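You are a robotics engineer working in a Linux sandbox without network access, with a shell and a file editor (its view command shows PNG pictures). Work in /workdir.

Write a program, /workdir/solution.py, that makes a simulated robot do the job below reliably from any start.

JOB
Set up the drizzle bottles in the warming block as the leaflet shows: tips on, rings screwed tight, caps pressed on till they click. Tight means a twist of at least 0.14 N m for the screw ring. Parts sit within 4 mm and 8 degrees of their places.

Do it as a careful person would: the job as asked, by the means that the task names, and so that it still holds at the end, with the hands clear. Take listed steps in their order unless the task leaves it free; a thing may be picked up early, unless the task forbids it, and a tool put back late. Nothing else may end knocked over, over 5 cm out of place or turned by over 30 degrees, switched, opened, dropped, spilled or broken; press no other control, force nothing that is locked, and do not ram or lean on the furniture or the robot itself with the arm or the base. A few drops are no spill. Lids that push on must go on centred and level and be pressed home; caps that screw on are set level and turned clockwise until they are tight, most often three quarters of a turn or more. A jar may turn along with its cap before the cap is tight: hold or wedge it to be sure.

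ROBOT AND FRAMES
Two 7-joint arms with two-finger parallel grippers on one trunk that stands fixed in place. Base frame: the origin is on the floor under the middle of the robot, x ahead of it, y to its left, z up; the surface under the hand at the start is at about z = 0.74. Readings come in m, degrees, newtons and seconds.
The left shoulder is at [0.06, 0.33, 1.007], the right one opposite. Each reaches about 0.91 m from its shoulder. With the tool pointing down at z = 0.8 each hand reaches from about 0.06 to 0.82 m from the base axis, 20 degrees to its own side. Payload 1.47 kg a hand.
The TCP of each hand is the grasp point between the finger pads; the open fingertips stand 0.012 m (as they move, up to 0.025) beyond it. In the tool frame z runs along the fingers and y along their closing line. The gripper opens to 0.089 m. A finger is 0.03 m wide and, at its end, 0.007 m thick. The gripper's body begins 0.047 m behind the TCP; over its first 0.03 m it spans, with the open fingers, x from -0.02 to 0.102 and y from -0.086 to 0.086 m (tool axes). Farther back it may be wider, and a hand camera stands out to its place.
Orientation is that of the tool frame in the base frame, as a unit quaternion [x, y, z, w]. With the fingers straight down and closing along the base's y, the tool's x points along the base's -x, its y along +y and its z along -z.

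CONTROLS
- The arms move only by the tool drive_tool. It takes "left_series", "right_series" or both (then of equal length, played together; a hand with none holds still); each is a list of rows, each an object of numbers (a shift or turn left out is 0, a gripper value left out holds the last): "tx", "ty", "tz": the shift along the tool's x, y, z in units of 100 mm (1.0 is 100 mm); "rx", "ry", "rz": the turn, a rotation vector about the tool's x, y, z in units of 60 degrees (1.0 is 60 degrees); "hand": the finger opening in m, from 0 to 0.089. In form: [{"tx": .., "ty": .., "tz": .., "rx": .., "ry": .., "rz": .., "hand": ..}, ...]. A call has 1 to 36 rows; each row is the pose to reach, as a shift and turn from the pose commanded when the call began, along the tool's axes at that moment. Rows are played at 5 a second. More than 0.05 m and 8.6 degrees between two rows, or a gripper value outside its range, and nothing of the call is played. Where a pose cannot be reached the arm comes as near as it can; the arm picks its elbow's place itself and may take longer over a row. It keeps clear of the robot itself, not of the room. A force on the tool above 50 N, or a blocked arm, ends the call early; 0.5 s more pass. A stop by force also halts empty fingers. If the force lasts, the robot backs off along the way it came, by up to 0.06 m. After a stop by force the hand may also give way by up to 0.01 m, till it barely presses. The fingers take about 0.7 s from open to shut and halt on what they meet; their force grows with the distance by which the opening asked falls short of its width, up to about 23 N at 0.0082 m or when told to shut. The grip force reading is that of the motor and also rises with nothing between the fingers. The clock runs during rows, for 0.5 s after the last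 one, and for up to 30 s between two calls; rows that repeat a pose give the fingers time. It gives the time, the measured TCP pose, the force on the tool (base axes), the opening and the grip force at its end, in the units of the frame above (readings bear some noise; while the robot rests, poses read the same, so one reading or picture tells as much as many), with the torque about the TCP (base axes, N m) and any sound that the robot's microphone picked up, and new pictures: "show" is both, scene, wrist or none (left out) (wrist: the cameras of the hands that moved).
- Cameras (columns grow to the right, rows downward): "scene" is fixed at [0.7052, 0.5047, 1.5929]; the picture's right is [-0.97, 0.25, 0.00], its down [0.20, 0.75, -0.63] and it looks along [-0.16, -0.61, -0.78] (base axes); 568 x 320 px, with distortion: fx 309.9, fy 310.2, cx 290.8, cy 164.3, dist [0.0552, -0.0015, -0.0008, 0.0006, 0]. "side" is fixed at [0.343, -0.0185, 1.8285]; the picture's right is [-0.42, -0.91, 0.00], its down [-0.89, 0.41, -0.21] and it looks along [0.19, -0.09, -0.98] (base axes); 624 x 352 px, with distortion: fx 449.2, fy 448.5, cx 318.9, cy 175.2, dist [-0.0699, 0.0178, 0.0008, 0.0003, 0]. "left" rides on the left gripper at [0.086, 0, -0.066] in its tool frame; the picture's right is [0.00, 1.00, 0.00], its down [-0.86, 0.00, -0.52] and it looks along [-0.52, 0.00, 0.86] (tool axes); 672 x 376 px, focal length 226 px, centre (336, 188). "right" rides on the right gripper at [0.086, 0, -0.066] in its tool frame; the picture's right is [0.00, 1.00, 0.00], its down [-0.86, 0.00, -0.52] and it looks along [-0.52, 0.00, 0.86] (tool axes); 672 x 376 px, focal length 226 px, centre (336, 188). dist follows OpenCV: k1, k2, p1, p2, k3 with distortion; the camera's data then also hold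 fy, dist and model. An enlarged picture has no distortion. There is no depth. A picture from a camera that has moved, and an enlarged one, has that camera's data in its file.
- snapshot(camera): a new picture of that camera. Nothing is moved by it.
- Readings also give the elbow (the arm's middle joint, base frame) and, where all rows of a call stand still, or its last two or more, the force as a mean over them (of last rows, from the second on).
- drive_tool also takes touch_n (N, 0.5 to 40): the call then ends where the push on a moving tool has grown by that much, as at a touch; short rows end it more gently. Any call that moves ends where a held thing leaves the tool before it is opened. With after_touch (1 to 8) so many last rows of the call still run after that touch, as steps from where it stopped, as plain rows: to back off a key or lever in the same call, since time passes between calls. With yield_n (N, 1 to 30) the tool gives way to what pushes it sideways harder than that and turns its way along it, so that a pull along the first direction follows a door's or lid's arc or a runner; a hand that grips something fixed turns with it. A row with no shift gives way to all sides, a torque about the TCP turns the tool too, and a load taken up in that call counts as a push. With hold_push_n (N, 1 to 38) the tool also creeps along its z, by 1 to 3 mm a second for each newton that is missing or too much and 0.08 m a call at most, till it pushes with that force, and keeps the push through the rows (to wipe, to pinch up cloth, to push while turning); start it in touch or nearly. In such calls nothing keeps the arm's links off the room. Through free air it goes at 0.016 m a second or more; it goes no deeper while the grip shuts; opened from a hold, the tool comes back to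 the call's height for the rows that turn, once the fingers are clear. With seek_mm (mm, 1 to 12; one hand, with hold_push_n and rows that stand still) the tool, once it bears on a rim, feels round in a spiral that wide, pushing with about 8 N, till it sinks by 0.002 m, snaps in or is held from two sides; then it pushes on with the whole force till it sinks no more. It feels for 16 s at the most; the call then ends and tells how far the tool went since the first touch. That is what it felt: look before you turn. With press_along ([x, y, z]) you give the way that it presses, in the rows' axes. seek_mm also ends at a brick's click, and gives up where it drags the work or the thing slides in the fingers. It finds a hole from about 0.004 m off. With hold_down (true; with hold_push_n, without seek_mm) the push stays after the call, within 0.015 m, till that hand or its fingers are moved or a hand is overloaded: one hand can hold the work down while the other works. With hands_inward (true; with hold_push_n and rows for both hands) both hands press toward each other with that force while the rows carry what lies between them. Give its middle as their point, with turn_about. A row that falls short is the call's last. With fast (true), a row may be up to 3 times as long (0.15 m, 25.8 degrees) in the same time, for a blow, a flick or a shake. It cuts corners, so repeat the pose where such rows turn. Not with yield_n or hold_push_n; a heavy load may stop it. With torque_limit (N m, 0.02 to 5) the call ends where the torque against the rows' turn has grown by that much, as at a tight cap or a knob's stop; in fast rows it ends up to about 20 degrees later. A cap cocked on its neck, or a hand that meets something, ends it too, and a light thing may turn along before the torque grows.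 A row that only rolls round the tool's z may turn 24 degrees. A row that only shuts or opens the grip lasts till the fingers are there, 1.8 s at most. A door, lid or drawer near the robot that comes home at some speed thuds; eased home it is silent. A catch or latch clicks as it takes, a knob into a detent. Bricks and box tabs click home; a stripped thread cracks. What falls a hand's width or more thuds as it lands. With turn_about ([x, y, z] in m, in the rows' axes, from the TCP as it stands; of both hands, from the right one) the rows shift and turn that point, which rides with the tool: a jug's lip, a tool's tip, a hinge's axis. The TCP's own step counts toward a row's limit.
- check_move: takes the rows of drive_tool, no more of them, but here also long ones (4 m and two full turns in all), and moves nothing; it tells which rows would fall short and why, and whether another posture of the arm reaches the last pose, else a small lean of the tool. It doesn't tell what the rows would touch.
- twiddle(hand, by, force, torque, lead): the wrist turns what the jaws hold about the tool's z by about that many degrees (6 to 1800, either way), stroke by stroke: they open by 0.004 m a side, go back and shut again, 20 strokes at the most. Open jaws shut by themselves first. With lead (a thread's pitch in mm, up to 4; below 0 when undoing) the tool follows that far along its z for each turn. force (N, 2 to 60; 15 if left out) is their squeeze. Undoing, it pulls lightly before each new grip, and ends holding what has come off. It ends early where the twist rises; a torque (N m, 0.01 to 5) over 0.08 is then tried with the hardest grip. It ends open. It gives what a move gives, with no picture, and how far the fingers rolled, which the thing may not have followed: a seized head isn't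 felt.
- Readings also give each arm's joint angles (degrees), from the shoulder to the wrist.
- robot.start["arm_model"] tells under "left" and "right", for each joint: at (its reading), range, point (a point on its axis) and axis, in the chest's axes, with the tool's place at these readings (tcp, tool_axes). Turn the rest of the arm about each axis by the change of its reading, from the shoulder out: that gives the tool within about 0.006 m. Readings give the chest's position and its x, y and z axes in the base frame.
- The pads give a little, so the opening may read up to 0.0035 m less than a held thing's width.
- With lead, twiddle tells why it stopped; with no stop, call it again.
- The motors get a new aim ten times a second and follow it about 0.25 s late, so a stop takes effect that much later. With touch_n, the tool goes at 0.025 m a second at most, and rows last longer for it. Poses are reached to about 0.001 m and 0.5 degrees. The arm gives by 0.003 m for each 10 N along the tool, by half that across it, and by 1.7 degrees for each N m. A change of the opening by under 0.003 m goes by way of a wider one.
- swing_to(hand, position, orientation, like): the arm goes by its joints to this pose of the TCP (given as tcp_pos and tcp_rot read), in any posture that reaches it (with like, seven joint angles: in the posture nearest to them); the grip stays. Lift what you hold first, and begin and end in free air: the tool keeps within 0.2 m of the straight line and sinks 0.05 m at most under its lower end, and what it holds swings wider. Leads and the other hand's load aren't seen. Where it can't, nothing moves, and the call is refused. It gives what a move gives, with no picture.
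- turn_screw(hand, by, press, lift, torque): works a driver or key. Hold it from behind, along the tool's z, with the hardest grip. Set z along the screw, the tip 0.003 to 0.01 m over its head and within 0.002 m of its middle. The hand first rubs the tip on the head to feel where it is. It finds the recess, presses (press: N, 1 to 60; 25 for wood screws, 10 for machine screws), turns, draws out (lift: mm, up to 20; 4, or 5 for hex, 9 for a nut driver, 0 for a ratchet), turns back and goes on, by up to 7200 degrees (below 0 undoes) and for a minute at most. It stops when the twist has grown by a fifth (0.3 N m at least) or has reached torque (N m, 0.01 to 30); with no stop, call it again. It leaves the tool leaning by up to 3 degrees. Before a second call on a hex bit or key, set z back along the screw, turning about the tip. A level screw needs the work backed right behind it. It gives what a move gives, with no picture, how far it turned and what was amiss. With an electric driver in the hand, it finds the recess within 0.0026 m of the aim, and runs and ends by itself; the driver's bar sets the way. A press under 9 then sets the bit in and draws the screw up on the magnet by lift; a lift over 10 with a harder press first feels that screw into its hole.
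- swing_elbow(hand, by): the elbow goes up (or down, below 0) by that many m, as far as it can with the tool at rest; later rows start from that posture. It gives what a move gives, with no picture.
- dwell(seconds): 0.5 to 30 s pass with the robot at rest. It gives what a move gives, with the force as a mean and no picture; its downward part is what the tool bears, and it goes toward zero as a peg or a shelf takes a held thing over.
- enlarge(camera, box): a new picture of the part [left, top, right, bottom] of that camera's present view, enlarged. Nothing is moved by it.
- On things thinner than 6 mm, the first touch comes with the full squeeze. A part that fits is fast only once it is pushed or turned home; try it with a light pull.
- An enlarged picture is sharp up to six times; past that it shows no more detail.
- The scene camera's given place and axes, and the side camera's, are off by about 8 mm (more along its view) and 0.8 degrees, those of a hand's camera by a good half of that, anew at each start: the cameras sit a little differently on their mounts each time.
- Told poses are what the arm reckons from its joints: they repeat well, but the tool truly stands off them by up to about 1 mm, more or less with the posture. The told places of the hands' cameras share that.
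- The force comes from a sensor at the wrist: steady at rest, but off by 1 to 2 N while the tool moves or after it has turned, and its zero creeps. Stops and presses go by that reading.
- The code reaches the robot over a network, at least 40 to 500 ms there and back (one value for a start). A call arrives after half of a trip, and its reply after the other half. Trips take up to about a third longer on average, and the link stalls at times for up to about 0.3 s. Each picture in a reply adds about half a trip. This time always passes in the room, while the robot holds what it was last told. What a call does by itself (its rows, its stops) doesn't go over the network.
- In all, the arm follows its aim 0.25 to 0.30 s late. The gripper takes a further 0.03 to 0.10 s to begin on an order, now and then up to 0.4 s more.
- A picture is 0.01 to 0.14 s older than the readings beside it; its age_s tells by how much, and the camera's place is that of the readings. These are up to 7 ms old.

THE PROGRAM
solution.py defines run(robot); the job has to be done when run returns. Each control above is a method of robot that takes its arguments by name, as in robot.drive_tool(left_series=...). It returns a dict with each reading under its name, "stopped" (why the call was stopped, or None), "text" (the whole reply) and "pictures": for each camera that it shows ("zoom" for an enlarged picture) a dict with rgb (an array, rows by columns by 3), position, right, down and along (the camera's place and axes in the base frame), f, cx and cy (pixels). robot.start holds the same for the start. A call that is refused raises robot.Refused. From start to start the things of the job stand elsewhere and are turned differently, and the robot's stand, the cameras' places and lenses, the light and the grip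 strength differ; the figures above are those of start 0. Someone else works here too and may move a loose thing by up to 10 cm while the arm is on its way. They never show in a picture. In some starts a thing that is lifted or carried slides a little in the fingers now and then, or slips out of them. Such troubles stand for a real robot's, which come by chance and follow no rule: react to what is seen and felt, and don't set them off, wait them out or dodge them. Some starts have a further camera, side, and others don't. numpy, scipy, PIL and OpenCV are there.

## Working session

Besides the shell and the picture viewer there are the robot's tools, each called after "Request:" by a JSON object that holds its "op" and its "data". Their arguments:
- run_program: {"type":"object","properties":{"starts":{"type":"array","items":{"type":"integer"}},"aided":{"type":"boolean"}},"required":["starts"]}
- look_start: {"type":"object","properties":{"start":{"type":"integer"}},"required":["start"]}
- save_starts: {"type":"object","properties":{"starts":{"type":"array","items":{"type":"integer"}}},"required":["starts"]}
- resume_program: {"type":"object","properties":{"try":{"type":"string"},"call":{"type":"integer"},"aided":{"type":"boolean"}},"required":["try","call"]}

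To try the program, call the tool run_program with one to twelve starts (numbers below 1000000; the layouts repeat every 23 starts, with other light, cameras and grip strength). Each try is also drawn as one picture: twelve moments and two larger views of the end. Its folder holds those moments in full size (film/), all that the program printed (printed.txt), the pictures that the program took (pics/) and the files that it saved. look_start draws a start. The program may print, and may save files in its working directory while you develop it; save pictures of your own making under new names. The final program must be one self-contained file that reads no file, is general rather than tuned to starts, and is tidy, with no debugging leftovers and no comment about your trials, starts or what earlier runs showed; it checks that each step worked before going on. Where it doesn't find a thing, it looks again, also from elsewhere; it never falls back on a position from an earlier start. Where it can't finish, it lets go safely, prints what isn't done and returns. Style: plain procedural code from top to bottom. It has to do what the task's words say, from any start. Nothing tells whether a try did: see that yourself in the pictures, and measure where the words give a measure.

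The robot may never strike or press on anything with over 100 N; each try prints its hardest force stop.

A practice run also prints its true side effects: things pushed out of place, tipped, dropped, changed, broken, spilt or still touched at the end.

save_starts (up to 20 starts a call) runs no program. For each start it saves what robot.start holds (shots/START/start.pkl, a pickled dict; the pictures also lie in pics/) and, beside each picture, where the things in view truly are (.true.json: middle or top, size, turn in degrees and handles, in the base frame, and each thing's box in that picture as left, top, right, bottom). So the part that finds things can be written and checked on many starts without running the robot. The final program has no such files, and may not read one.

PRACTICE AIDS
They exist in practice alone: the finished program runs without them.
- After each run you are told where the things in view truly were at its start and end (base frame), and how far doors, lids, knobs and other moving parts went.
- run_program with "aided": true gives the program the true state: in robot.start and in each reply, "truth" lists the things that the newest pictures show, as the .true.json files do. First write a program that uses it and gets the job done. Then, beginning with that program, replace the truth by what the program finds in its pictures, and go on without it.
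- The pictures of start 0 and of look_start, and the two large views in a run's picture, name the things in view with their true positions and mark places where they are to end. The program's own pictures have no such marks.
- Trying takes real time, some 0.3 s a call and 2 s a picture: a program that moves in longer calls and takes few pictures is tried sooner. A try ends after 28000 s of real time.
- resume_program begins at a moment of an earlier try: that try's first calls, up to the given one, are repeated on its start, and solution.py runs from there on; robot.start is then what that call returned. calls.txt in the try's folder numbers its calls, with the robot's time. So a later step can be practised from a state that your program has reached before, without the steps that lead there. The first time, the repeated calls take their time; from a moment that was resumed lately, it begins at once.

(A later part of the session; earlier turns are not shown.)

```bash
cd /workdir; sed -n '120,400p' dev/t1.txt | cut -c1-110 | grep -v "set pa"; python3 - <<'E'
import cv2,numpy as np
ims=[cv2.imread(f'shots/{s}/pics/000_side.png') for s in range(23)]
print([i.shape for i in ims])
ims=[cv2.resize(i,(624,352)) for i in ims]
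cv2.imwrite('dev/m1.png',np.vstack([np.hstack(ims[i*3:i*3+3]) for i in range(4)]))
ims=[cv2.imread(f'shots/{s}/pics/000_scene.png') for s in range(23)]
print([i.shape for i in ims])
ims=[cv2.resize(i,(624,352)) for i in ims]
cv2.imwrite('dev/m2.png',np.vstack([np.hstack(ims[i*3:i*3+3]) for i in range(4)]))
E
```

```text
== 8 ['scene', 'right', 'left', 'side'] [0.3676, 0.1331, 1.0768] [0.3521, -0.1718, 1.1072] [-0.0, -0.0, 1.0069
   drizzle bottle [0.599, 0.26, 0.812] [0.044, 0.044, 0.12] 14.0 0 [0.752, 0.872] 
   drizzle bottle [0.812, 0.276, 0.812] [0.044, 0.044, 0.12] 29.0 0 [0.752, 0.872] 
   drizzle bottle [0.819, 0.103, 0.812] [0.044, 0.044, 0.12] -15.0 0 [0.752, 0.872] 
   piping tip     [0.521, -0.152, 0.76] [0.025, 0.025, 0.04] 111.0 0 [0.74, 0.78] 
   piping tip     [0.523, -0.09, 0.76] [0.025, 0.025, 0.04] -82.0 0 [0.74, 0.78] 
   piping tip     [0.539, 0.114, 0.748] [0.025, 0.025, 0.04] 65.0 108 [0.73, 0.767] 
   screw ring     [0.578, -0.163, 0.762] [0.036, 0.036, 0.02] 3.0 0 [0.752, 0.772] 
   screw ring     [0.714, -0.214, 0.762] [0.036, 0.036, 0.02] -143.0 0 [0.752, 0.772] 
   screw ring     [0.856, -0.225, 0.762] [0.036, 0.036, 0.02] 24.0 0 [0.752, 0.772] 
   tip cap        [0.524, 0.138, 0.749] [0.014, 0.014, 0.018] -10.0 0 [0.74, 0.758] 
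   tip cap        [0.57, -0.3, 0.749] [0.014, 0.014, 0.018] -178.0 0 [0.74, 0.758] 
   tip cap        [0.692, -0.303, 0.747] [0.014, 0.014, 0.018] -178.0 92 [0.737, 0.757] 
   warming block  [0.665, 0.08, 0.78] [0.236, 0.08, 0.056] -90.0 0 [0.752, 0.808] 
== 9 ['scene', 'right', 'left', 'side'] [0.3835, 0.0781, 1.1111] [0.5615, -0.3446, 1.0353] [0.0, -0.0001, 1.00
   drizzle bottle [0.369, 0.17, 0.762] [0.044, 0.044, 0.12] 171.0 90 [0.74, 0.784] 
   drizzle bottle [0.381, 0.285, 0.762] [0.044, 0.044, 0.12] 74.0 90 [0.74, 0.784] 
   drizzle bottle [0.62, 0.447, 0.762] [0.044, 0.044, 0.12] 16.0 90 [0.74, 0.784] 
   piping tip     [0.651, -0.289, 0.772] [0.025, 0.025, 0.04] -72.0 0 [0.752, 0.792] 
   piping tip     [0.712, -0.412, 0.76] [0.025, 0.025, 0.04] -57.0 0 [0.74, 0.78] 
   piping tip     [0.728, -0.32, 0.772] [0.025, 0.025, 0.04] -133.0 0 [0.752, 0.792] 
   screw ring     [0.477, -0.403, 0.756] [0.036, 0.036, 0.02] 31.0 23 [0.737, 0.775] 
   screw ring     [0.484, -0.119, 0.762] [0.036, 0.036, 0.02] 167.0 0 [0.752, 0.772] 
   screw ring     [0.663, -0.344, 0.762] [0.036, 0.036, 0.02] -80.0 0 [0.752, 0.772] 
   tip cap        [0.624, -0.153, 0.761] [0.014, 0.014, 0.018] 90.0 0 [0.752, 0.77] 
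   tip cap        [0.67, 0.017, 0.761] [0.014, 0.014, 0.018] 78.0 0 [0.752, 0.77] 
   tip cap        [0.749, 0.045, 0.761] [0.014, 0.014, 0.018] 125.0 0 [0.752, 0.77] 
   warming block  [0.565, -0.02, 0.78] [0.236, 0.08, 0.056] -90.0 0 [0.752, 0.808] 
== 10 ['scene', 'right', 'left', 'side'] [0.3978, 0.236, 1.0876] [0.3677, -0.1353, 1.116] [-0.0002, 0.0002, 1.
   drizzle bottle [0.648, 0.214, 0.812] [0.044, 0.044, 0.12] 108.0 0 [0.752, 0.872] 
   drizzle bottle [0.651, 0.045, 0.812] [0.044, 0.044, 0.12] 40.0 0 [0.752, 0.872] 
   drizzle bottle [0.673, 0.119, 0.812] [0.044, 0.044, 0.12] 149.0 0 [0.752, 0.872] 
   piping tip     [0.43, -0.095, 0.76] [0.025, 0.025, 0.04] 68.0 0 [0.74, 0.78] 
   piping tip     [0.452, 0.031, 0.76] [0.025, 0.025, 0.04] -135.0 0 [0.74, 0.78] 
   piping tip     [0.734, -0.219, 0.772] [0.025, 0.025, 0.04] 24.0 0 [0.752, 0.792] 
   screw ring     [0.455, -0.241, 0.75] [0.036, 0.036, 0.02] -161.0 0 [0.74, 0.76] 
   screw ring     [0.483, -0.168, 0.762] [0.036, 0.036, 0.02] -164.0 0 [0.752, 0.772] 
   screw ring     [0.697, -0.313, 0.75] [0.036, 0.036, 0.02] 12.0 0 [0.74, 0.76] 
   tip cap        [0.51, -0.285, 0.761] [0.014, 0.014, 0.018] -127.0 0 [0.752, 0.77] 
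   tip cap        [0.736, -0.072, 0.761] [0.014, 0.014, 0.018] 57.0 0 [0.752, 0.77] 
   tip cap        [0.747, -0.004, 0.761] [0.014, 0.014, 0.018] 131.0 0 [0.752, 0.77] 
   warming block  [0.565, 0.08, 0.78] [0.236, 0.08, 0.056] -90.0 0 [0.752, 0.808] 
== 11 ['scene', 'right', 'left', 'side'] [0.3619, 0.1508, 1.119] [0.4195, -0.1947, 1.0849] [-0.0001, -0.0, 1.0
   drizzle bottle [0.396, 0.249, 0.762] [0.044, 0.044, 0.12] -174.0 90 [0.74, 0.784] 
   drizzle bottle [0.568, 0.205, 0.812] [0.044, 0.044, 0.12] 158.0 0 [0.752, 0.872] 
   drizzle bottle [0.641, 0.299, 0.812] [0.044, 0.044, 0.12] -101.0 0 [0.752, 0.872] 
   piping tip     [0.671, -0.107, 0.772] [0.025, 0.025, 0.04] 48.0 0 [0.752, 0.792] 
   piping tip     [0.723, -0.156, 0.772] [0.025, 0.025, 0.04] -96.0 0 [0.752, 0.792] 
   piping tip     [0.755, -0.081, 0.772] [0.025, 0.025, 0.04] -114.0 0 [0.752, 0.792] 
   screw ring     [0.419, 0.086, 0.75] [0.036, 0.036, 0.02] 26.0 0 [0.74, 0.76] 
   screw ring     [0.455, -0.274, 0.757] [0.036, 0.036, 0.02] -90.0 90 [0.732, 0.783] 
   screw ring     [0.727, -0.345, 0.762] [0.036, 0.036, 0.02] 170.0 0 [0.752, 0.772] 
   tip cap        [0.422, -0.035, 0.749] [0.014, 0.014, 0.018] -37.0 0 [0.74, 0.758] 
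   tip cap        [0.427, -0.192, 0.747] [0.014, 0.014, 0.018] -112.0 90 [0.738, 0.755] 
   tip cap        [0.727, -0.4, 0.749] [0.014, 0.014, 0.018] 165.0 0 [0.74, 0.758] 
   warming block  [0.565, -0.02, 0.78] [0.236, 0.08, 0.056] -90.0 0 [0.752, 0.808] 
== 12 ['scene', 'right', 'left', 'side'] [0.4465, 0.1212, 1.0203] [0.4163, -0.2028, 1.0822] [0.0, 0.0002, 1.00
   drizzle bottle [0.513, 0.099, 0.812] [0.044, 0.044, 0.12] 132.0 0 [0.752, 0.872] 
   drizzle bottle [0.651, 0.392, 0.762] [0.044, 0.044, 0.12] -138.0 90 [0.74, 0.784] 
   drizzle bottle [0.672, 0.164, 0.812] [0.044, 0.044, 0.12] -50.0 0 [0.752, 0.872] 
   piping tip     [0.535, -0.23, 0.772] [0.025, 0.025, 0.04] 164.0 0 [0.752, 0.792] 
   piping tip     [0.639, -0.003, 0.772] [0.025, 0.025, 0.04] 45.0 0 [0.752, 0.792] 
   piping tip     [0.676, -0.052, 0.772] [0.025, 0.025, 0.04] 58.0 0 [0.752, 0.792] 
   screw ring     [0.439, -0.145, 0.75] [0.036, 0.036, 0.02] -135.0 0 [0.74, 0.76] 
   screw ring     [0.465, -0.256, 0.758] [0.036, 0.036, 0.02] -107.0 31 [0.737, 0.778] 
   screw ring     [0.604, -0.409, 0.762] [0.036, 0.036, 0.02] -2.0 0 [0.752, 0.772] 
   tip cap        [0.433, -0.029, 0.749] [0.014, 0.014, 0.018] -30.0 0 [0.74, 0.758] 
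   tip cap        [0.476, -0.306, 0.761] [0.014, 0.014, 0.018] -18.0 0 [0.752, 0.77] 
   tip cap        [0.719, -0.419, 0.761] [0.014, 0.014, 0.018] -104.0 0 [0.752, 0.77] 
   warming block  [0.565, -0.07, 0.78] [0.236, 0.08, 0.056] -90.0 0 [0.752, 0.808] 
== 13 ['scene', 'right', 'left', 'side'] [0.496, 0.0626, 1.1118] [0.4166, -0.3336, 1.0194] [-0.0, 0.0001, 1.00
   drizzle bottle [0.649, 0.101, 0.812] [0.044, 0.044, 0.12] 96.0 0 [0.752, 0.872] 
   drizzle bottle [0.694, 0.254, 0.812] [0.044, 0.044, 0.12] 49.0 0 [0.752, 0.872] 
   drizzle bottle [0.836, 0.125, 0.812] [0.044, 0.044, 0.12] -139.0 0 [0.752, 0.872] 
   piping tip     [0.539, -0.271, 0.748] [0.025, 0.025, 0.04] 102.0 107 [0.725, 0.771] 
   piping tip     [0.709, -0.311, 0.772] [0.025, 0.025, 0.04] -17.0 0 [0.752, 0.792] 
   piping tip     [0.731, -0.246, 0.772] [0.025, 0.025, 0.04] -6.0 0 [0.752, 0.792] 
   screw ring     [0.599, -0.429, 0.762] [0.036, 0.036, 0.02] 104.0 0 [0.752, 0.772] 
   screw ring     [0.794, -0.04, 0.762] [0.036, 0.036, 0.02] 88.0 0 [0.752, 0.772] 
   screw ring     [0.854, -0.147, 0.762] [0.036, 0.036, 0.02] -169.0 0 [0.752, 0.772] 
   tip cap        [0.549, -0.401, 0.749] [0.014, 0.014, 0.018] 147.0 0 [0.74, 0.758] 
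   tip cap        [0.553, -0.363, 0.749] [0.014, 0.014, 0.018] 46.0 0 [0.74, 0.758] 
   tip cap        [0.635, -0.371, 0.761] [0.014, 0.014, 0.018] 66.0 0 [0.752, 0.77] 
   warming block  [0.665, -0.07, 0.78] [0.236, 0.08, 0.056] -90.0 0 [0.752, 0.808] 
== 14 ['scene', 'right', 'left', 'side'] [0.3723, 0.1216, 1.1005] [0.4215, -0.1922, 1.0261] [-0.0001, 0.0, 1.0
   drizzle bottle [0.548, 0.475, 0.812] [0.044, 0.044, 0.12] 112.0 0 [0.752, 0.872] 
   drizzle bottle [0.609, 0.3, 0.812] [0.044, 0.044, 0.12] -124.0 0 [0.752, 0.872] 
   drizzle bottle [0.625, 0.468, 0.812] [0.044, 0.044, 0.12] 121.0 0 [0.752, 0.872] 
   piping tip     [0.497, 0.167, 0.76] [0.025, 0.025, 0.04] 26.0 0 [0.74, 0.78] 
   piping tip     [0.663, -0.284, 0.76] [0.025, 0.025, 0.04] 90.0 0 [0.74, 0.78] 
   piping tip     [0.697, 0.093, 0.772] [0.025, 0.025, 0.04] 61.0 0 [0.752, 0.792] 
   screw ring     [0.515, 0.037, 0.757] [0.036, 0.036, 0.02] -131.0 31 [0.736, 0.779] 
   screw ring     [0.569, -0.072, 0.762] [0.036, 0.036, 0.02] -75.0 0 [0.752, 0.772] 
   screw ring     [0.602, -0.261, 0.75] [0.036, 0.036, 0.02] -142.0 0 [0.74, 0.76] 
   tip cap        [0.634, -0.203, 0.761] [0.014, 0.014, 0.018] 101.0 0 [0.752, 0.77] 
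   tip cap        [0.675, -0.214, 0.761] [0.014, 0.014, 0.018] 20.0 0 [0.752, 0.77] 
   tip cap        [0.736, 0.213, 0.761] [0.014, 0.014, 0.018] 29.0 0 [0.752, 0.77] 
   warming block  [0.615, 0.13, 0.78] [0.236, 0.08, 0.056] -90.0 0 [0.752, 0.808] 
== 15 ['scene', 'right', 'left', 'side'] [0.3748, 0.1131, 1.0694] [0.3837, -0.2588, 1.0683] [-0.0001, 0.0003, 
   drizzle bottle [0.379, 0.122, 0.762] [0.044, 0.044, 0.12] 111.0 90 [0.74, 0.784] 
   drizzle bottle [0.572, 0.454, 0.762] [0.044, 0.044, 0.12] 10.0 90 [0.74, 0.784] 
   drizzle bottle [0.7, 0.045, 0.812] [0.044, 0.044, 0.12] 165.0 0 [0.752, 0.872] 
   piping tip     [0.682, -0.371, 0.772] [0.025, 0.025, 0.04] 85.0 0 [0.752, 0.792] 
   piping tip     [0.686, -0.053, 0.772] [0.025, 0.025, 0.04] -135.0 0 [0.752, 0.792] 
   piping tip     [0.702, -0.318, 0.772] [0.025, 0.025, 0.04] -136.0 0 [0.752, 0.792] 
   screw ring     [0.521, -0.381, 0.762] [0.036, 0.036, 0.02] -73.0 0 [0.752, 0.772] 
   screw ring     [0.658, -0.209, 0.762] [0.036, 0.036, 0.02] -15.0 0 [0.752, 0.772] 
   screw ring     [0.748, -0.222, 0.762] [0.036, 0.036, 0.02] -104.0 0 [0.752, 0.772] 
   tip cap        [0.437, -0.123, 0.749] [0.014, 0.014, 0.018] -63.0 0 [0.74, 0.758] 
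   tip cap        [0.479, 0.076, 0.761] [0.014, 0.014, 0.018] -123.0 0 [0.752, 0.77] 
   tip cap        [0.708, -0.118, 0.761] [0.014, 0.014, 0.018] -50.0 0 [0.752, 0.77] 
   warming block  [0.565, -0.02, 0.78] [0.236, 0.08, 0.056] -90.0 0 [0.752, 0.808] 
== 16 ['scene', 'right', 'left', 'side'] [0.4557, 0.0802, 1.0237] [0.3666, -0.2823, 1.0946] [-0.0001, 0.0002, 
   drizzle bottle [0.707, 0.153, 0.812] [0.044, 0.044, 0.12] -101.0 0 [0.752, 0.872] 
   drizzle bottle [0.721, 0.077, 0.812] [0.044, 0.044, 0.12] -137.0 0 [0.752, 0.872] 
   drizzle bottle [0.755, 0.337, 0.812] [0.044, 0.044, 0.12] 47.0 0 [0.752, 0.872] 
   piping tip     [0.596, -0.258, 0.772] [0.025, 0.025, 0.04] -40.0 0 [0.752, 0.792] 
   piping tip     [0.766, -0.374, 0.748] [0.025, 0.025, 0.04] 44.0 107 [0.727, 0.769] 
   piping tip     [0.777, -0.255, 0.772] [0.025, 0.025, 0.04] 176.0 0 [0.752, 0.792] 
   screw ring     [0.503, -0.331, 0.75] [0.036, 0.036, 0.02] -78.0 0 [0.74, 0.76] 
   screw ring     [0.718, -0.043, 0.762] [0.036, 0.036, 0.02] 42.0 0 [0.752, 0.772] 
   screw ring     [0.785, -0.143, 0.762] [0.036, 0.036, 0.02] 114.0 0 [0.752, 0.772] 
   tip cap        [0.475, -0.056, 0.749] [0.014, 0.014, 0.018] 15.0 0 [0.74, 0.758] 
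   tip cap        [0.486, -0.203, 0.749] [0.014, 0.014, 0.018] 107.0 0 [0.74, 0.758] 
   tip cap        [0.601, -0.301, 0.761] [0.014, 0.014, 0.018] -123.0 0 [0.752, 0.77] 
   warming block  [0.615, 0.03, 0.78] [0.236, 0.08, 0.056] -90.0 0 [0.752, 0.808] 
== 17 ['scene', 'right', 'left', 'side'] [0.4427, 0.1358, 1.0417] [0.3916, -0.2457, 1.0466] [-0.0002, -0.0001,
   drizzle bottle [0.375, 0.236, 0.762] [0.044, 0.044, 0.12] -52.0 90 [0.74, 0.784] 
   drizzle bottle [0.442, -0.026, 0.8] [0.044, 0.044, 0.12] -63.0 0 [0.74, 0.86] 
   drizzle bottle [0.605, 0.256, 0.812] [0.044, 0.044, 0.12] 18.0 0 [0.752, 0.872] 
   piping tip     [0.69, -0.113, 0.772] [0.025, 0.025, 0.04] -176.0 0 [0.752, 0.792] 
   piping tip     [0.717, -0.255, 0.772] [0.025, 0.025, 0.04] 96.0 0 [0.752, 0.792] 
   piping tip     [0.724, -0.398, 0.772] [0.025, 0.025, 0.04] -23.0 0 [0.752, 0.792] 
   screw ring     [0.43, -0.158, 0.75] [0.036, 0.036, 0.02] 82.0 0 [0.74, 0.76] 
   screw ring     [0.614, -0.401, 0.762] [0.036, 0.036, 0.02] 107.0 0 [0.752, 0.772] 
   screw ring     [0.666, 0.005, 0.762] [0.036, 0.036, 0.02] -7.0 0 [0.752, 0.772] 
   tip cap        [0.443, -0.253, 0.749] [0.014, 0.014, 0.018] 117.0 0 [0.74, 0.758] 
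   tip cap        [0.466, -0.393, 0.749] [0.014, 0.014, 0.018] 150.0 0 [0.74, 0.758] 
   tip cap        [0.636, -0.232, 0.761] [0.014, 0.014, 0.018] -156.0 0 [0.752, 0.77] 
   warming block  [0.565, -0.07, 0.78] [0.236, 0.08, 0.056] -90.0 0 [0.752, 0.808] 
== 18 ['scene', 'right', 'left', 'side'] [0.3815, 0.2619, 1.0754] [0.4593, -0.0575, 1.01] [-0.0, -0.0001, 1.00
   drizzle bottle [0.476, 0.363, 0.762] [0.044, 0.044, 0.12] 91.0 90 [0.74, 0.784] 
   drizzle bottle [0.638, 0.443, 0.812] [0.044, 0.044, 0.12] 5.0 0 [0.752, 0.872] 
   drizzle bottle [0.828, 0.191, 0.812] [0.044, 0.044, 0.12] 19.0 0 [0.752, 0.872] 
   piping tip     [0.651, -0.329, 0.76] [0.025, 0.025, 0.04] -139.0 0 [0.74, 0.78] 
   piping tip     [0.741, 0.17, 0.772] [0.025, 0.025, 0.04] -16.0 0 [0.752, 0.792] 
   piping tip     [0.808, -0.096, 0.772] [0.025, 0.025, 0.04] -113.0 0 [0.752, 0.792] 
   screw ring     [0.527, -0.068, 0.75] [0.036, 0.036, 0.02] -57.0 0 [0.74, 0.76] 
   screw ring     [0.541, 0.093, 0.75] [0.036, 0.036, 0.02] 41.0 0 [0.74, 0.76] 
   screw ring     [0.774, -0.284, 0.762] [0.036, 0.036, 0.02] 27.0 0 [0.752, 0.772] 
   tip cap        [0.544, -0.006, 0.749] [0.014, 0.014, 0.018] 98.0 0 [0.74, 0.758] 
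   tip cap        [0.691, -0.104, 0.761] [0.014, 0.014, 0.018] 104.0 0 [0.752, 0.77] 
   tip cap        [0.749, -0.12, 0.761] [0.014, 0.014, 0.018] 72.0 0 [0.752, 0.77] 
   warming block  [0.665, 0.08, 0.78] [0.236, 0.08, 0.056] -90.0 0 [0.752, 0.808] 
== 19 ['scene', 'right', 'left', 'side'] [0.4438, 0.1307, 1.0479] [0.4256, -0.1829, 1.0596] [-0.0001, 0.0, 1.0
   drizzle bottle [0.433, 0.039, 0.8] [0.044, 0.044, 0.12] -63.0 0 [0.74, 0.86] 
   drizzle bottle [0.486, 0.277, 0.812] [0.044, 0.044, 0.12] -96.0 0 [0.752, 0.872] 
   drizzle bottle [0.646, 0.456, 0.762] [0.044, 0.044, 0.12] 117.0 90 [0.74, 0.784] 
   piping tip     [0.428, -0.329, 0.76] [0.025, 0.025, 0.04] -113.0 0 [0.74, 0.78] 
   piping tip     [0.448, -0.186, 0.76] [0.025, 0.025, 0.04] -29.0 0 [0.74, 0.78] 
   piping tip     [0.751, -0.184, 0.772] [0.025, 0.025, 0.04] -131.0 0 [0.752, 0.792] 
   screw ring     [0.508, -0.269, 0.762] [0.036, 0.036, 0.02] 116.0 0 [0.752, 0.772] 
   screw ring     [0.646, 0.003, 0.762] [0.036, 0.036, 0.02] -97.0 0 [0.752, 0.772] 
   screw ring     [0.745, 0.021, 0.762] [0.036, 0.036, 0.02] -80.0 0 [0.752, 0.772] 
   tip cap        [0.431, -0.034, 0.749] [0.014, 0.014, 0.018] -173.0 0 [0.74, 0.758] 
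   tip cap        [0.492, -0.373, 0.761] [0.014, 0.014, 0.018] 1.0 0 [0.752, 0.77] 
   tip cap        [0.66, -0.383, 0.761] [0.014, 0.014, 0.018] -114.0 0 [0.752, 0.77] 
   warming block  [0.565, -0.02, 0.78] [0.236, 0.08, 0.056] -90.0 0 [0.752, 0.808] 
== 20 ['scene', 'right', 'left', 'side'] [0.4626, 0.0179, 1.1062] [0.3738, -0.3786, 1.0812] [0.0, -0.0002, 1.0
   drizzle bottle [0.424, 0.007, 0.8] [0.044, 0.044, 0.12] 78.0 0 [0.74, 0.86] 
   drizzle bottle [0.579, 0.17, 0.812] [0.044, 0.044, 0.12] -56.0 0 [0.752, 0.872] 
   drizzle bottle [0.706, 0.038, 0.812] [0.044, 0.044, 0.12] 50.0 0 [0.752, 0.872] 
   piping tip     [0.451, -0.377, 0.76] [0.025, 0.025, 0.04] 31.0 0 [0.74, 0.78] 
   piping tip     [0.496, -0.305, 0.772] [0.025, 0.025, 0.04] 93.0 0 [0.752, 0.792] 
   piping tip     [0.758, -0.245, 0.772] [0.025, 0.025, 0.04] 77.0 0 [0.752, 0.792] 
   screw ring     [0.451, -0.118, 0.75] [0.036, 0.036, 0.02] 75.0 0 [0.74, 0.76] 
   screw ring     [0.733, -0.361, 0.762] [0.036, 0.036, 0.02] 14.0 0 [0.752, 0.772] 
   screw ring     [0.744, -0.082, 0.762] [0.036, 0.036, 0.02] 44.0 0 [0.752, 0.772] 
   tip cap        [0.576, -0.412, 0.749] [0.014, 0.014, 0.018] -173.0 0 [0.74, 0.758] 
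   tip cap        [0.583, -0.295, 0.761] [0.014, 0.014, 0.018] -164.0 0 [0.752, 0.77] 
   tip cap        [0.688, -0.406, 0.749] [0.014, 0.014, 0.018] -118.0 0 [0.74, 0.758] 
   warming block  [0.565, -0.02, 0.78] [0.236, 0.08, 0.056] -90.0 0 [0.752, 0.808] 
== 21 ['scene', 'right', 'left', 'side'] [0.3926, 0.2457, 1.0938] [0.3665, -0.1374, 1.0913] [-0.0002, 0.0, 1.0
   drizzle bottle [0.555, 0.295, 0.812] [0.044, 0.044, 0.12] 47.0 0 [0.752, 0.872] 
   drizzle bottle [0.661, 0.311, 0.812] [0.044, 0.044, 0.12] -174.0 0 [0.752, 0.872] 
   drizzle bottle [0.752, 0.226, 0.812] [0.044, 0.044, 0.12] 87.0 0 [0.752, 0.872] 
   piping tip     [0.507, -0.17, 0.76] [0.025, 0.025, 0.04] 102.0 0 [0.74, 0.78] 
   piping tip     [0.528, -0.111, 0.772] [0.025, 0.025, 0.04] 162.0 0 [0.752, 0.792] 
   piping tip     [0.536, 0.115, 0.772] [0.025, 0.025, 0.04] -34.0 0 [0.752, 0.792] 
   screw ring     [0.501, -0.253, 0.75] [0.036, 0.036, 0.02] 63.0 0 [0.74, 0.76] 
   screw ring     [0.61, -0.284, 0.762] [0.036, 0.036, 0.02] -176.0 0 [0.752, 0.772] 
   screw ring     [0.77, 0.059, 0.762] [0.036, 0.036, 0.02] -24.0 0 [0.752, 0.772] 
   tip cap        [0.5, -0.056, 0.749] [0.014, 0.014, 0.018] 91.0 0 [0.74, 0.758] 
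   tip cap        [0.703, -0.162, 0.761] [0.014, 0.014, 0.018] -35.0 0 [0.752, 0.77] 
   tip cap        [0.715, -0.027, 0.761] [0.014, 0.014, 0.018] 124.0 0 [0.752, 0.77] 
   warming block  [0.615, 0.08, 0.78] [0.236, 0.08, 0.056] -90.0 0 [0.752, 0.808] 
== 22 ['scene', 'right', 'left', 'side'] [0.388, 0.0553, 1.0688] [0.4758, -0.4233, 1.082] [-0.0001, -0.0001, 1
   drizzle bottle [0.425, 0.247, 0.762] [0.044, 0.044, 0.12] -103.0 90 [0.74, 0.784] 
   drizzle bottle [0.699, 0.288, 0.812] [0.044, 0.044, 0.12] 116.0 0 [0.752, 0.872] 
   drizzle bottle [0.721, -0.134, 0.812] [0.044, 0.044, 0.12] -55.0 0 [0.752, 0.872] 
   piping tip     [0.49, -0.177, 0.76] [0.025, 0.025, 0.04] 11.0 0 [0.74, 0.78] 
   piping tip     [0.58, -0.4, 0.772] [0.025, 0.025, 0.04] -79.0 0 [0.752, 0.792] 
   piping tip     [0.63, 0.081, 0.772] [0.025, 0.025, 0.04] -60.0 0 [0.752, 0.792] 
   screw ring     [0.513, -0.114, 0.757] [0.036, 0.036, 0.02] 41.0 28 [0.737, 0.778] 
   screw ring     [0.76, -0.409, 0.762] [0.036, 0.036, 0.02] 163.0 0 [0.752, 0.772] 
   screw ring     [0.774, -0.26, 0.762] [0.036, 0.036, 0.02] -125.0 0 [0.752, 0.772] 
   tip cap        [0.488, -0.044, 0.749] [0.014, 0.014, 0.018] -51.0 0 [0.74, 0.758] 
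   tip cap        [0.727, -0.333, 0.761] [0.014, 0.014, 0.018] 42.0 0 [0.752, 0.77] 
   tip cap        [0.753, -0.028, 0.761] [0.014, 0.014, 0.018] -47.0 0 [0.752, 0.77] 
   warming block  [0.615, -0.07, 0.78] [0.236, 0.08, 0.056] -90.0 0 [0.752, 0.808] 
[(352, 624, 3), (352, 624, 3), (352, 624, 3), (352, 624, 3), (352, 624, 3), (352, 624, 3), (352, 624, 3), (352, 624, 3), (352, 624, 3), (352, 624, 3), (352, 624, 3), (352, 624, 3), (352, 624, 3), (352, 624, 3), (352, 624, 3), (352, 624, 3), (352, 624, 3), (352, 624, 3), (352, 624, 3), (352, 624, 3), (352, 624, 3), (352, 624, 3), (352, 624, 3)]
[(320, 568, 3), (320, 568, 3), (320, 568, 3), (320, 568, 3), (320, 568, 3), (320, 568, 3), (320, 568, 3), (320, 568, 3), (320, 568, 3), (320, 568, 3), (320, 568, 3), (320, 568, 3), (320, 568, 3), (320, 568, 3), (320, 568, 3), (320, 568, 3), (320, 568, 3), (320, 568, 3), (320, 568, 3), (320, 568, 3), (320, 568, 3), (320, 568, 3), (320, 568, 3)]
```

View /workdir/dev/m1.png

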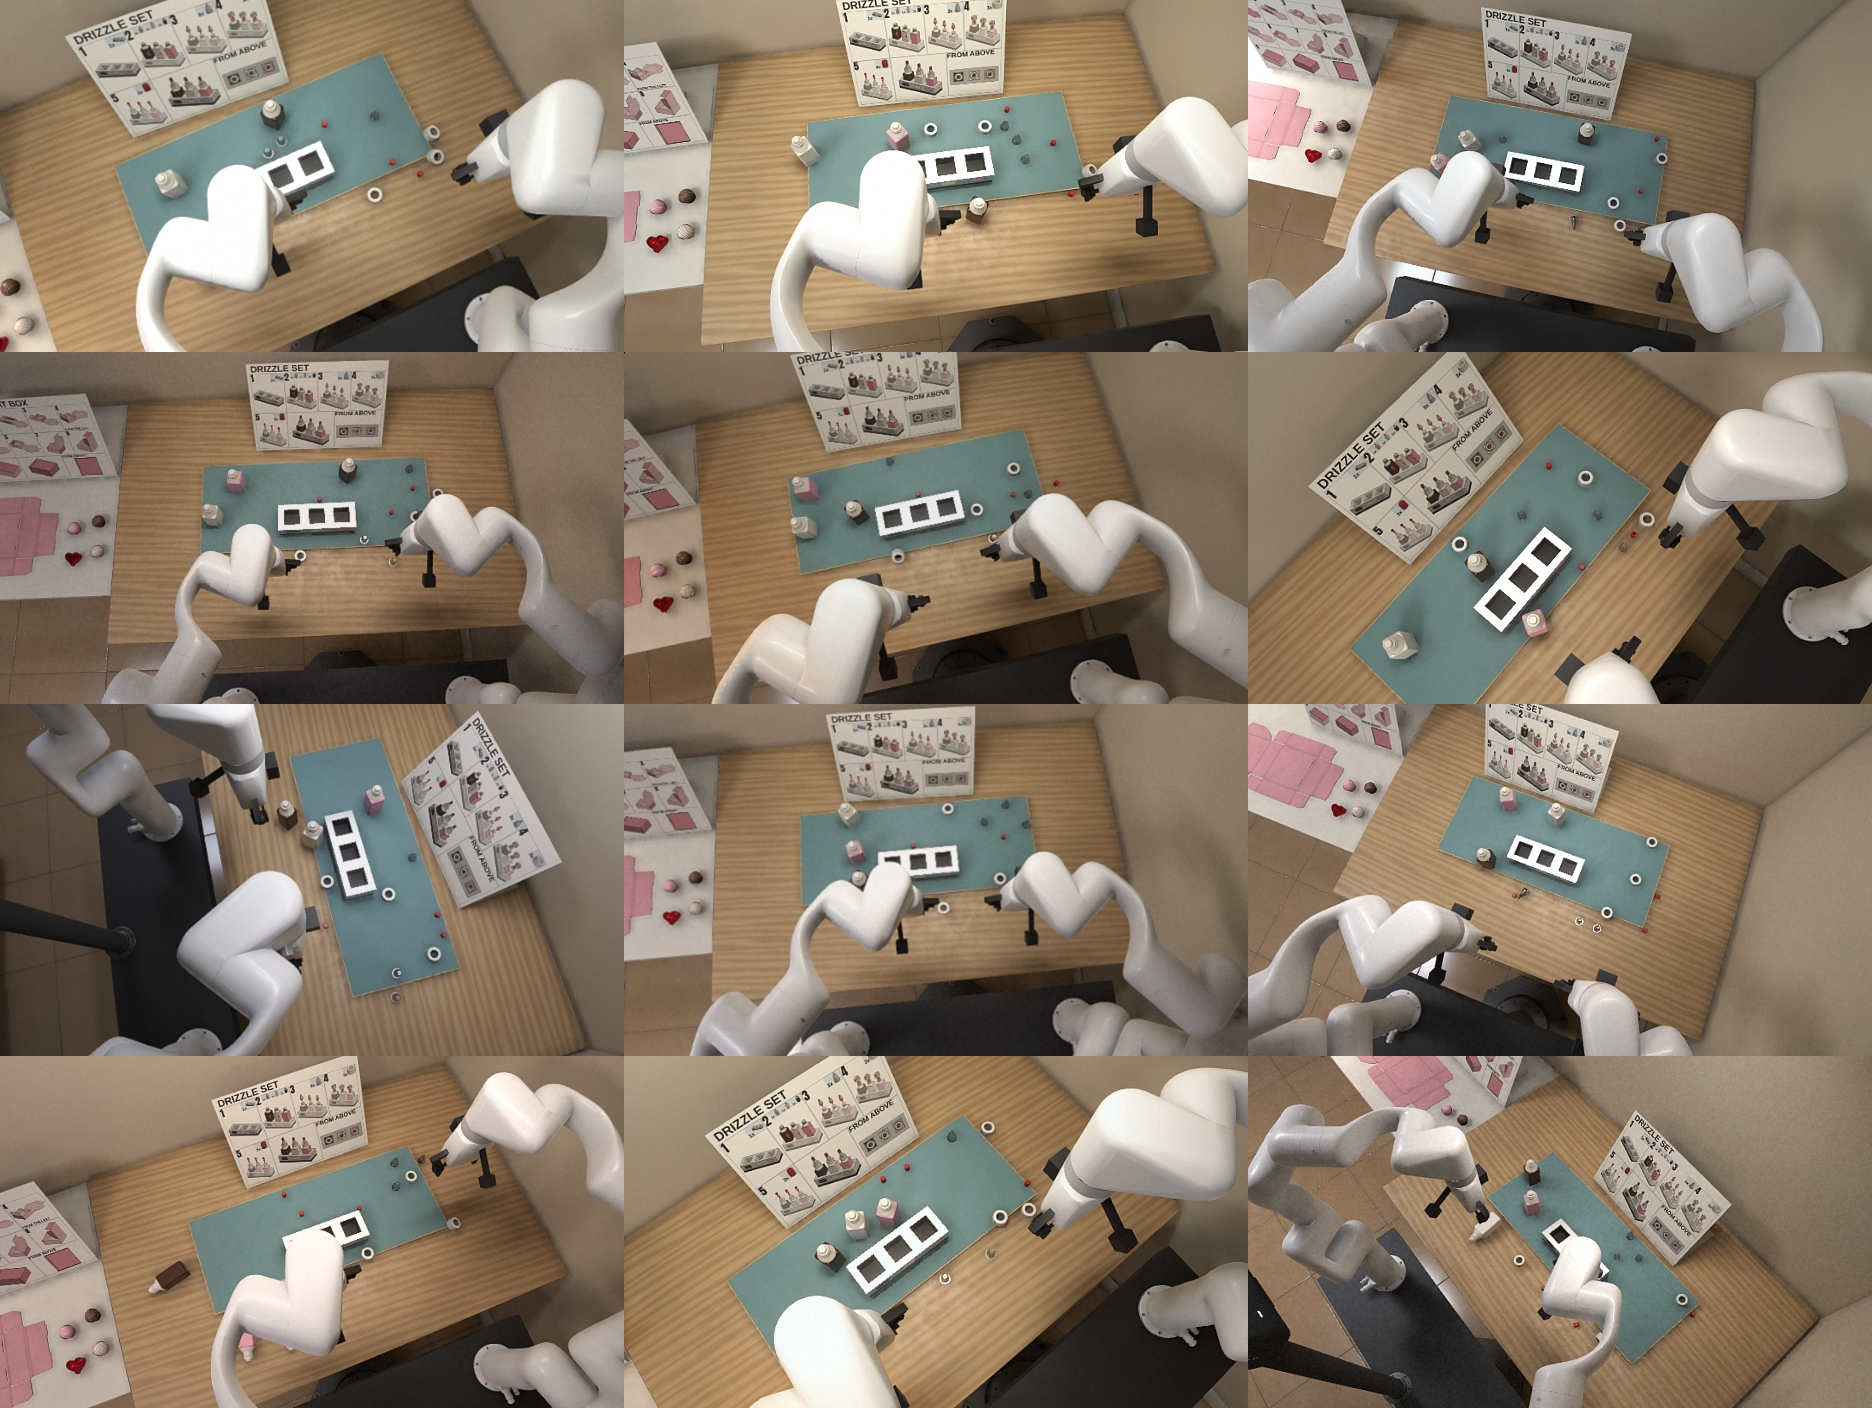

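```bash
cd /workdir; cat > solution.py <<'E'
import numpy as np, cv2, pickle
from scipy.spatial.transform import Rotation as Rot

def save(n,p):
    cv2.imwrite(n+'.png',p['rgb'][:,:,::-1])
    pickle.dump(p,open(n+'.pkl','wb'))

def pose(r,h):
    return np.array(r[h+'_tcp_pos']),Rot.from_quat(r[h+'_tcp_rot']).as_matrix()

def go(robot,r,h,p,R,**kw):
    p0,R0=pose(r,h)
    d=R0.T@(np.array(p)-p0); w=Rot.from_matrix(R0.T@R).as_rotvec(degrees=True)
    n=int(max(np.linalg.norm(d)/0.04,np.linalg.norm(w)/8,1))+1
    rows=[dict(zip(('tx','ty','tz','rx','ry','rz'),map(float,np.r_[d*10*k/n,w/60*k/n]))) for k in range(1,n+1)]
    return robot.drive_tool(**{h+'_series':rows},**kw)
DOWN=np.diag([-1.,1,-1])
def run(robot):
    r=robot.start
    print(r.get('truth'))
    z=robot.enlarge(camera='side',box=[60,0,300,140]); print({k:v for k,v in z.items() if k!='pictures'}); save('leaf_side',z['pictures']['zoom'])
    print({k:(v.shape if k=='rgb' else v) for k,v in z['pictures']['zoom'].items()})
    r=go(robot,r,'left',[0.66,0.06,1.05],Rot.from_euler('y',-25,degrees=True).as_matrix()@DOWN,show='wrist')
    print(r['text'])
    save('leaf',r['pictures']['left'])
    z=robot.enlarge(camera='left',box=[170,60,500,260]);save('leafz',z['pictures']['zoom'])
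    r=go(robot,r,'left',[0.60,-0.02,0.92],DOWN,show='wrist')
    save('blk',r['pictures']['left'])
    z=robot.enlarge(camera='left',box=[170,60,500,260]);save('blkz',z['pictures']['zoom'])
    r=go(robot,r,'left',[0.50,0.1,1.0],DOWN)
    r=go(robot,r,'right',[0.48,-0.31,0.86],DOWN,show='wrist')
    save('parts',r['pictures']['right'])
    z=robot.enlarge(camera='right',box=[220,100,500,320]);save('partsz',z['pictures']['zoom'])
E
```

```text
(no output)
```

Request:
{"op": "run_program", "data": {"starts": [0], "aided": true}}

```text
start 0: the program ran to its end; ended at 9 s after 8 calls; force stops 0; side effects: none; picture: runs/003_start0/film.png
truly, at the start (base frame, m): drizzle bottle middle [0.714, -0.063, 0.812], turned -139.0 degrees; piping tip middle [0.621, -0.296, 0.772], turned -59.0 degrees; drizzle bottle middle [0.657, 0.222, 0.812], turned -175.0 degrees; piping tip middle [0.657, -0.057, 0.772], turned -174.0 degrees; drizzle bottle middle [0.433, 0.214, 0.8], turned -107.0 degrees; piping tip middle [0.643, -0.015, 0.772], turned 80.0 degrees; screw ring middle [0.465, -0.386, 0.756], turned 96.0 degrees; tip cap middle [0.652, -0.171, 0.761], turned 104.0 degrees; screw ring middle [0.441, -0.208, 0.75], turned -7.0 degrees; tip cap middle [0.442, -0.334, 0.749], turned -121.0 degrees; screw ring middle [0.522, -0.405, 0.756], turned -11.0 degrees; tip cap middle [0.496, -0.282, 0.761], turned 47.0 degrees; warming block middle [0.565, -0.02, 0.78], turned -90.0 degrees; drizzle set parts board middle [0.625, -0.02, 0.746], turned -90.0 degrees
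truly, at the end (base frame, m): drizzle bottle middle [0.714, -0.063, 0.812], turned -139.0 degrees; piping tip middle [0.621, -0.296, 0.772], turned -59.0 degrees; drizzle bottle middle [0.657, 0.222, 0.812], turned -175.0 degrees; piping tip middle [0.657, -0.057, 0.772], turned -174.0 degrees; drizzle bottle middle [0.433, 0.214, 0.8], turned -107.0 degrees; piping tip middle [0.643, -0.015, 0.772], turned 80.0 degrees; screw ring middle [0.465, -0.386, 0.756], turned 96.0 degrees; tip cap middle [0.652, -0.171, 0.761], turned 104.0 degrees; screw ring middle [0.441, -0.208, 0.75], turned -7.0 degrees; tip cap middle [0.442, -0.334, 0.749], turned -121.0 degrees; screw ring middle [0.522, -0.405, 0.756], turned -11.0 degrees; tip cap middle [0.496, -0.282, 0.761], turned 47.0 degrees; warming block middle [0.565, -0.02, 0.78], turned -90.0 degrees; drizzle set parts board middle [0.625, -0.02, 0.746], turned -90.0 degrees; drizzle set leaflet middle [0.908, 0.065, 0.873], turned -94.0 degrees
t_top_z': [0.752, 0.792]}, {'name': 'drizzle bottle', 'centre': [0.433, 0.214, 0.8], 'size': [0.044, 0.044, 0.12], 'yaw': -107.0, 'tilt': 0, 'foot_top_z': [0.74, 0.86]}, {'name': 'piping tip', 'centre': [0.643, -0.015, 0.772], 'size': [0.025, 0.025, 0.04], 'yaw': 80.0, 'tilt': 0, 'foot_top_z': [0.752, 0.792]}, {'name': 'screw ring', 'centre': [0.465, -0.386, 0.756], 'size': [0.036, 0.036, 0.02], 'yaw': 96.0, 'tilt': 25, 'foot_top_z': [0.738, 0.775]}, {'name': 'tip cap', 'centre': [0.652, -0.171, 0.761], 'size': [0.014, 0.014, 0.018], 'yaw': 104.0, 'tilt': 0, 'foot_top_z': [0.752, 0.77]}, {'name': 'screw ring', 'centre': [0.441, -0.208, 0.75], 'size': [0.036, 0.036, 0.02], 'yaw': -7.0, 'tilt': 0, 'foot_top_z': [0.74, 0.76]}, {'name': 'tip cap', 'centre': [0.442, -0.334, 0.749],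 'size': [0.014, 0.014, 0.018], 'yaw': -121.0, 'tilt': 0, 'foot_top_z': [0.74, 0.758]}, {'name': 'screw ring', 'centre': [0.522, -0.405, 0.756], 'size': [0.036, 0.036, 0.02], 'yaw': -11.0, 'tilt': 24, 'foot_top_z': [0.739, 0.774]}, {'name': 'tip cap', 'centre': [0.496, -0.282, 0.761], 'size': [0.014, 0.014, 0.018], 'yaw': 47.0, 'tilt': 0, 'foot_top_z': [0.752, 0.77]}, {'name': 'warming block', 'centre': [0.565, -0.02, 0.78], 'size': [0.236, 0.08, 0.056], 'yaw': -90.0, 'tilt': 0, 'foot_top_z': [0.752, 0.808]}, {'name': 'drizzle set parts board', 'centre': [0.625, -0.02, 0.746], 'size': [0.74, 0.3, 0.012], 'yaw': -90.0, 'tilt': 0, 'foot_top_z': [0.74, 0.752]}]}
{'position': array([ 0.343 , -0.0185,  1.8285]), 'right': array([-0.416 , -0.9094,  0.    ]), 'down': array([-0.8899,  0.407 , -0.2061]), 'along': array([ 0.1875, -0.0857, -0.9785]), 'f': 1075.8, 'cx': 655.0, 'cy': 434.6, 'age_s': 0.036, 'rgb': (350, 624, 3)}
clock: 2.0
left_tcp_pos: [0.6607, 0.0602, 1.0503]
left_tcp_rot: [0.002, 0.977, 0.001, 0.215]
left_ft_force: [0.4, -0.5, 0.2]
left_ft_torque: [0.05, 0.08, 0.02]
left_opening: 0.0889
left_gripper_force: 0.2
left_joint angles: [21.2, 19.0, 7.5, 87.0, -17.3, 53.0, -144.5]
left_elbow: [0.1921, 0.271, 1.267]
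right_tcp_pos: [0.3789, -0.3396, 1.096]
right_tcp_rot: [-0.001, 1.0, 0.002, 0.0]
right_ft_force: [0.2, 0.3, -0.3]
right_ft_torque: [-0.04, 0.03, -0.01]
right_opening: 0.0889
right_gripper_force: 0.0
right_joint angles: [-56.0, -41.3, 35.4, 122.7, 22.6, 92.7, 153.1]
right_elbow: [-0.0051, -0.1789, 1.2551]
left joints allow a turn about the tool's z of: [30.0, -350.0]
chest position: [0.0001, 0.0001, 1.0071]
chest axes: [[1.0, 0.0, -0.0001], [0.0, 1.0, 0.0], [0.0001, 0.0, 1.0]]
```

```bash
cd /workdir; ls -R runs/003_start0 | head -60; cat runs/003_start0/calls.txt; cd runs/003_start0; python3 - <<'E'
import cv2,numpy as np,glob
f=lambda n:cv2.imread(glob.glob('**/'+n+'.png',recursive=True)[0])
ims=[f(n) for n in ['leaf','leafz','blk','blkz','parts','partsz']]
print([i.shape for i in ims])
cv2.imwrite('/workdir/dev/m1.png',np.vstack([np.hstack(ims[i*2:i*2+2]) for i in range(3)]))
E
```

```text
runs/003_start0:
blk.pkl
blk.png
blkz.pkl
blkz.png
calls.txt
film
film.png
leaf.pkl
leaf.png
leaf_side.pkl
leaf_side.png
leafz.pkl
leafz.png
parts.pkl
parts.png
partsz.pkl
partsz.png
pics
printed.txt
solution.py

runs/003_start0/film:
00_0s.png
01_0s.png
02_0s.png
03_7s.png
04_7s.png
05_7s.png
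06_7s.png
07_7s.png
08_7s.png
09_9s.png
10_9s.png
11_9s.png

runs/003_start0/pics:
000_left.json
000_left.png
000_right.json
000_right.png
000_scene.json
000_scene.png
000_side.json
000_side.png
001_zoom.json
001_zoom.png
002_left.json
002_left.png
003_zoom.json
003_zoom.png
004_left.json
004_left.png
005_zoom.json
005_zoom.png
008_right.json
008_right.png
009_zoom.json
009_zoom.png
1 0.1 s enlarge
2 2.0 s drive_tool
3 2.2 s enlarge
4 3.9 s drive_tool
5 4.1 s enlarge
6 6.7 s drive_tool
7 8.7 s drive_tool
8 8.9 s enlarge
[(376, 672, 3), (376, 672, 3), (376, 672, 3), (376, 672, 3), (376, 672, 3), (376, 672, 3)]
```

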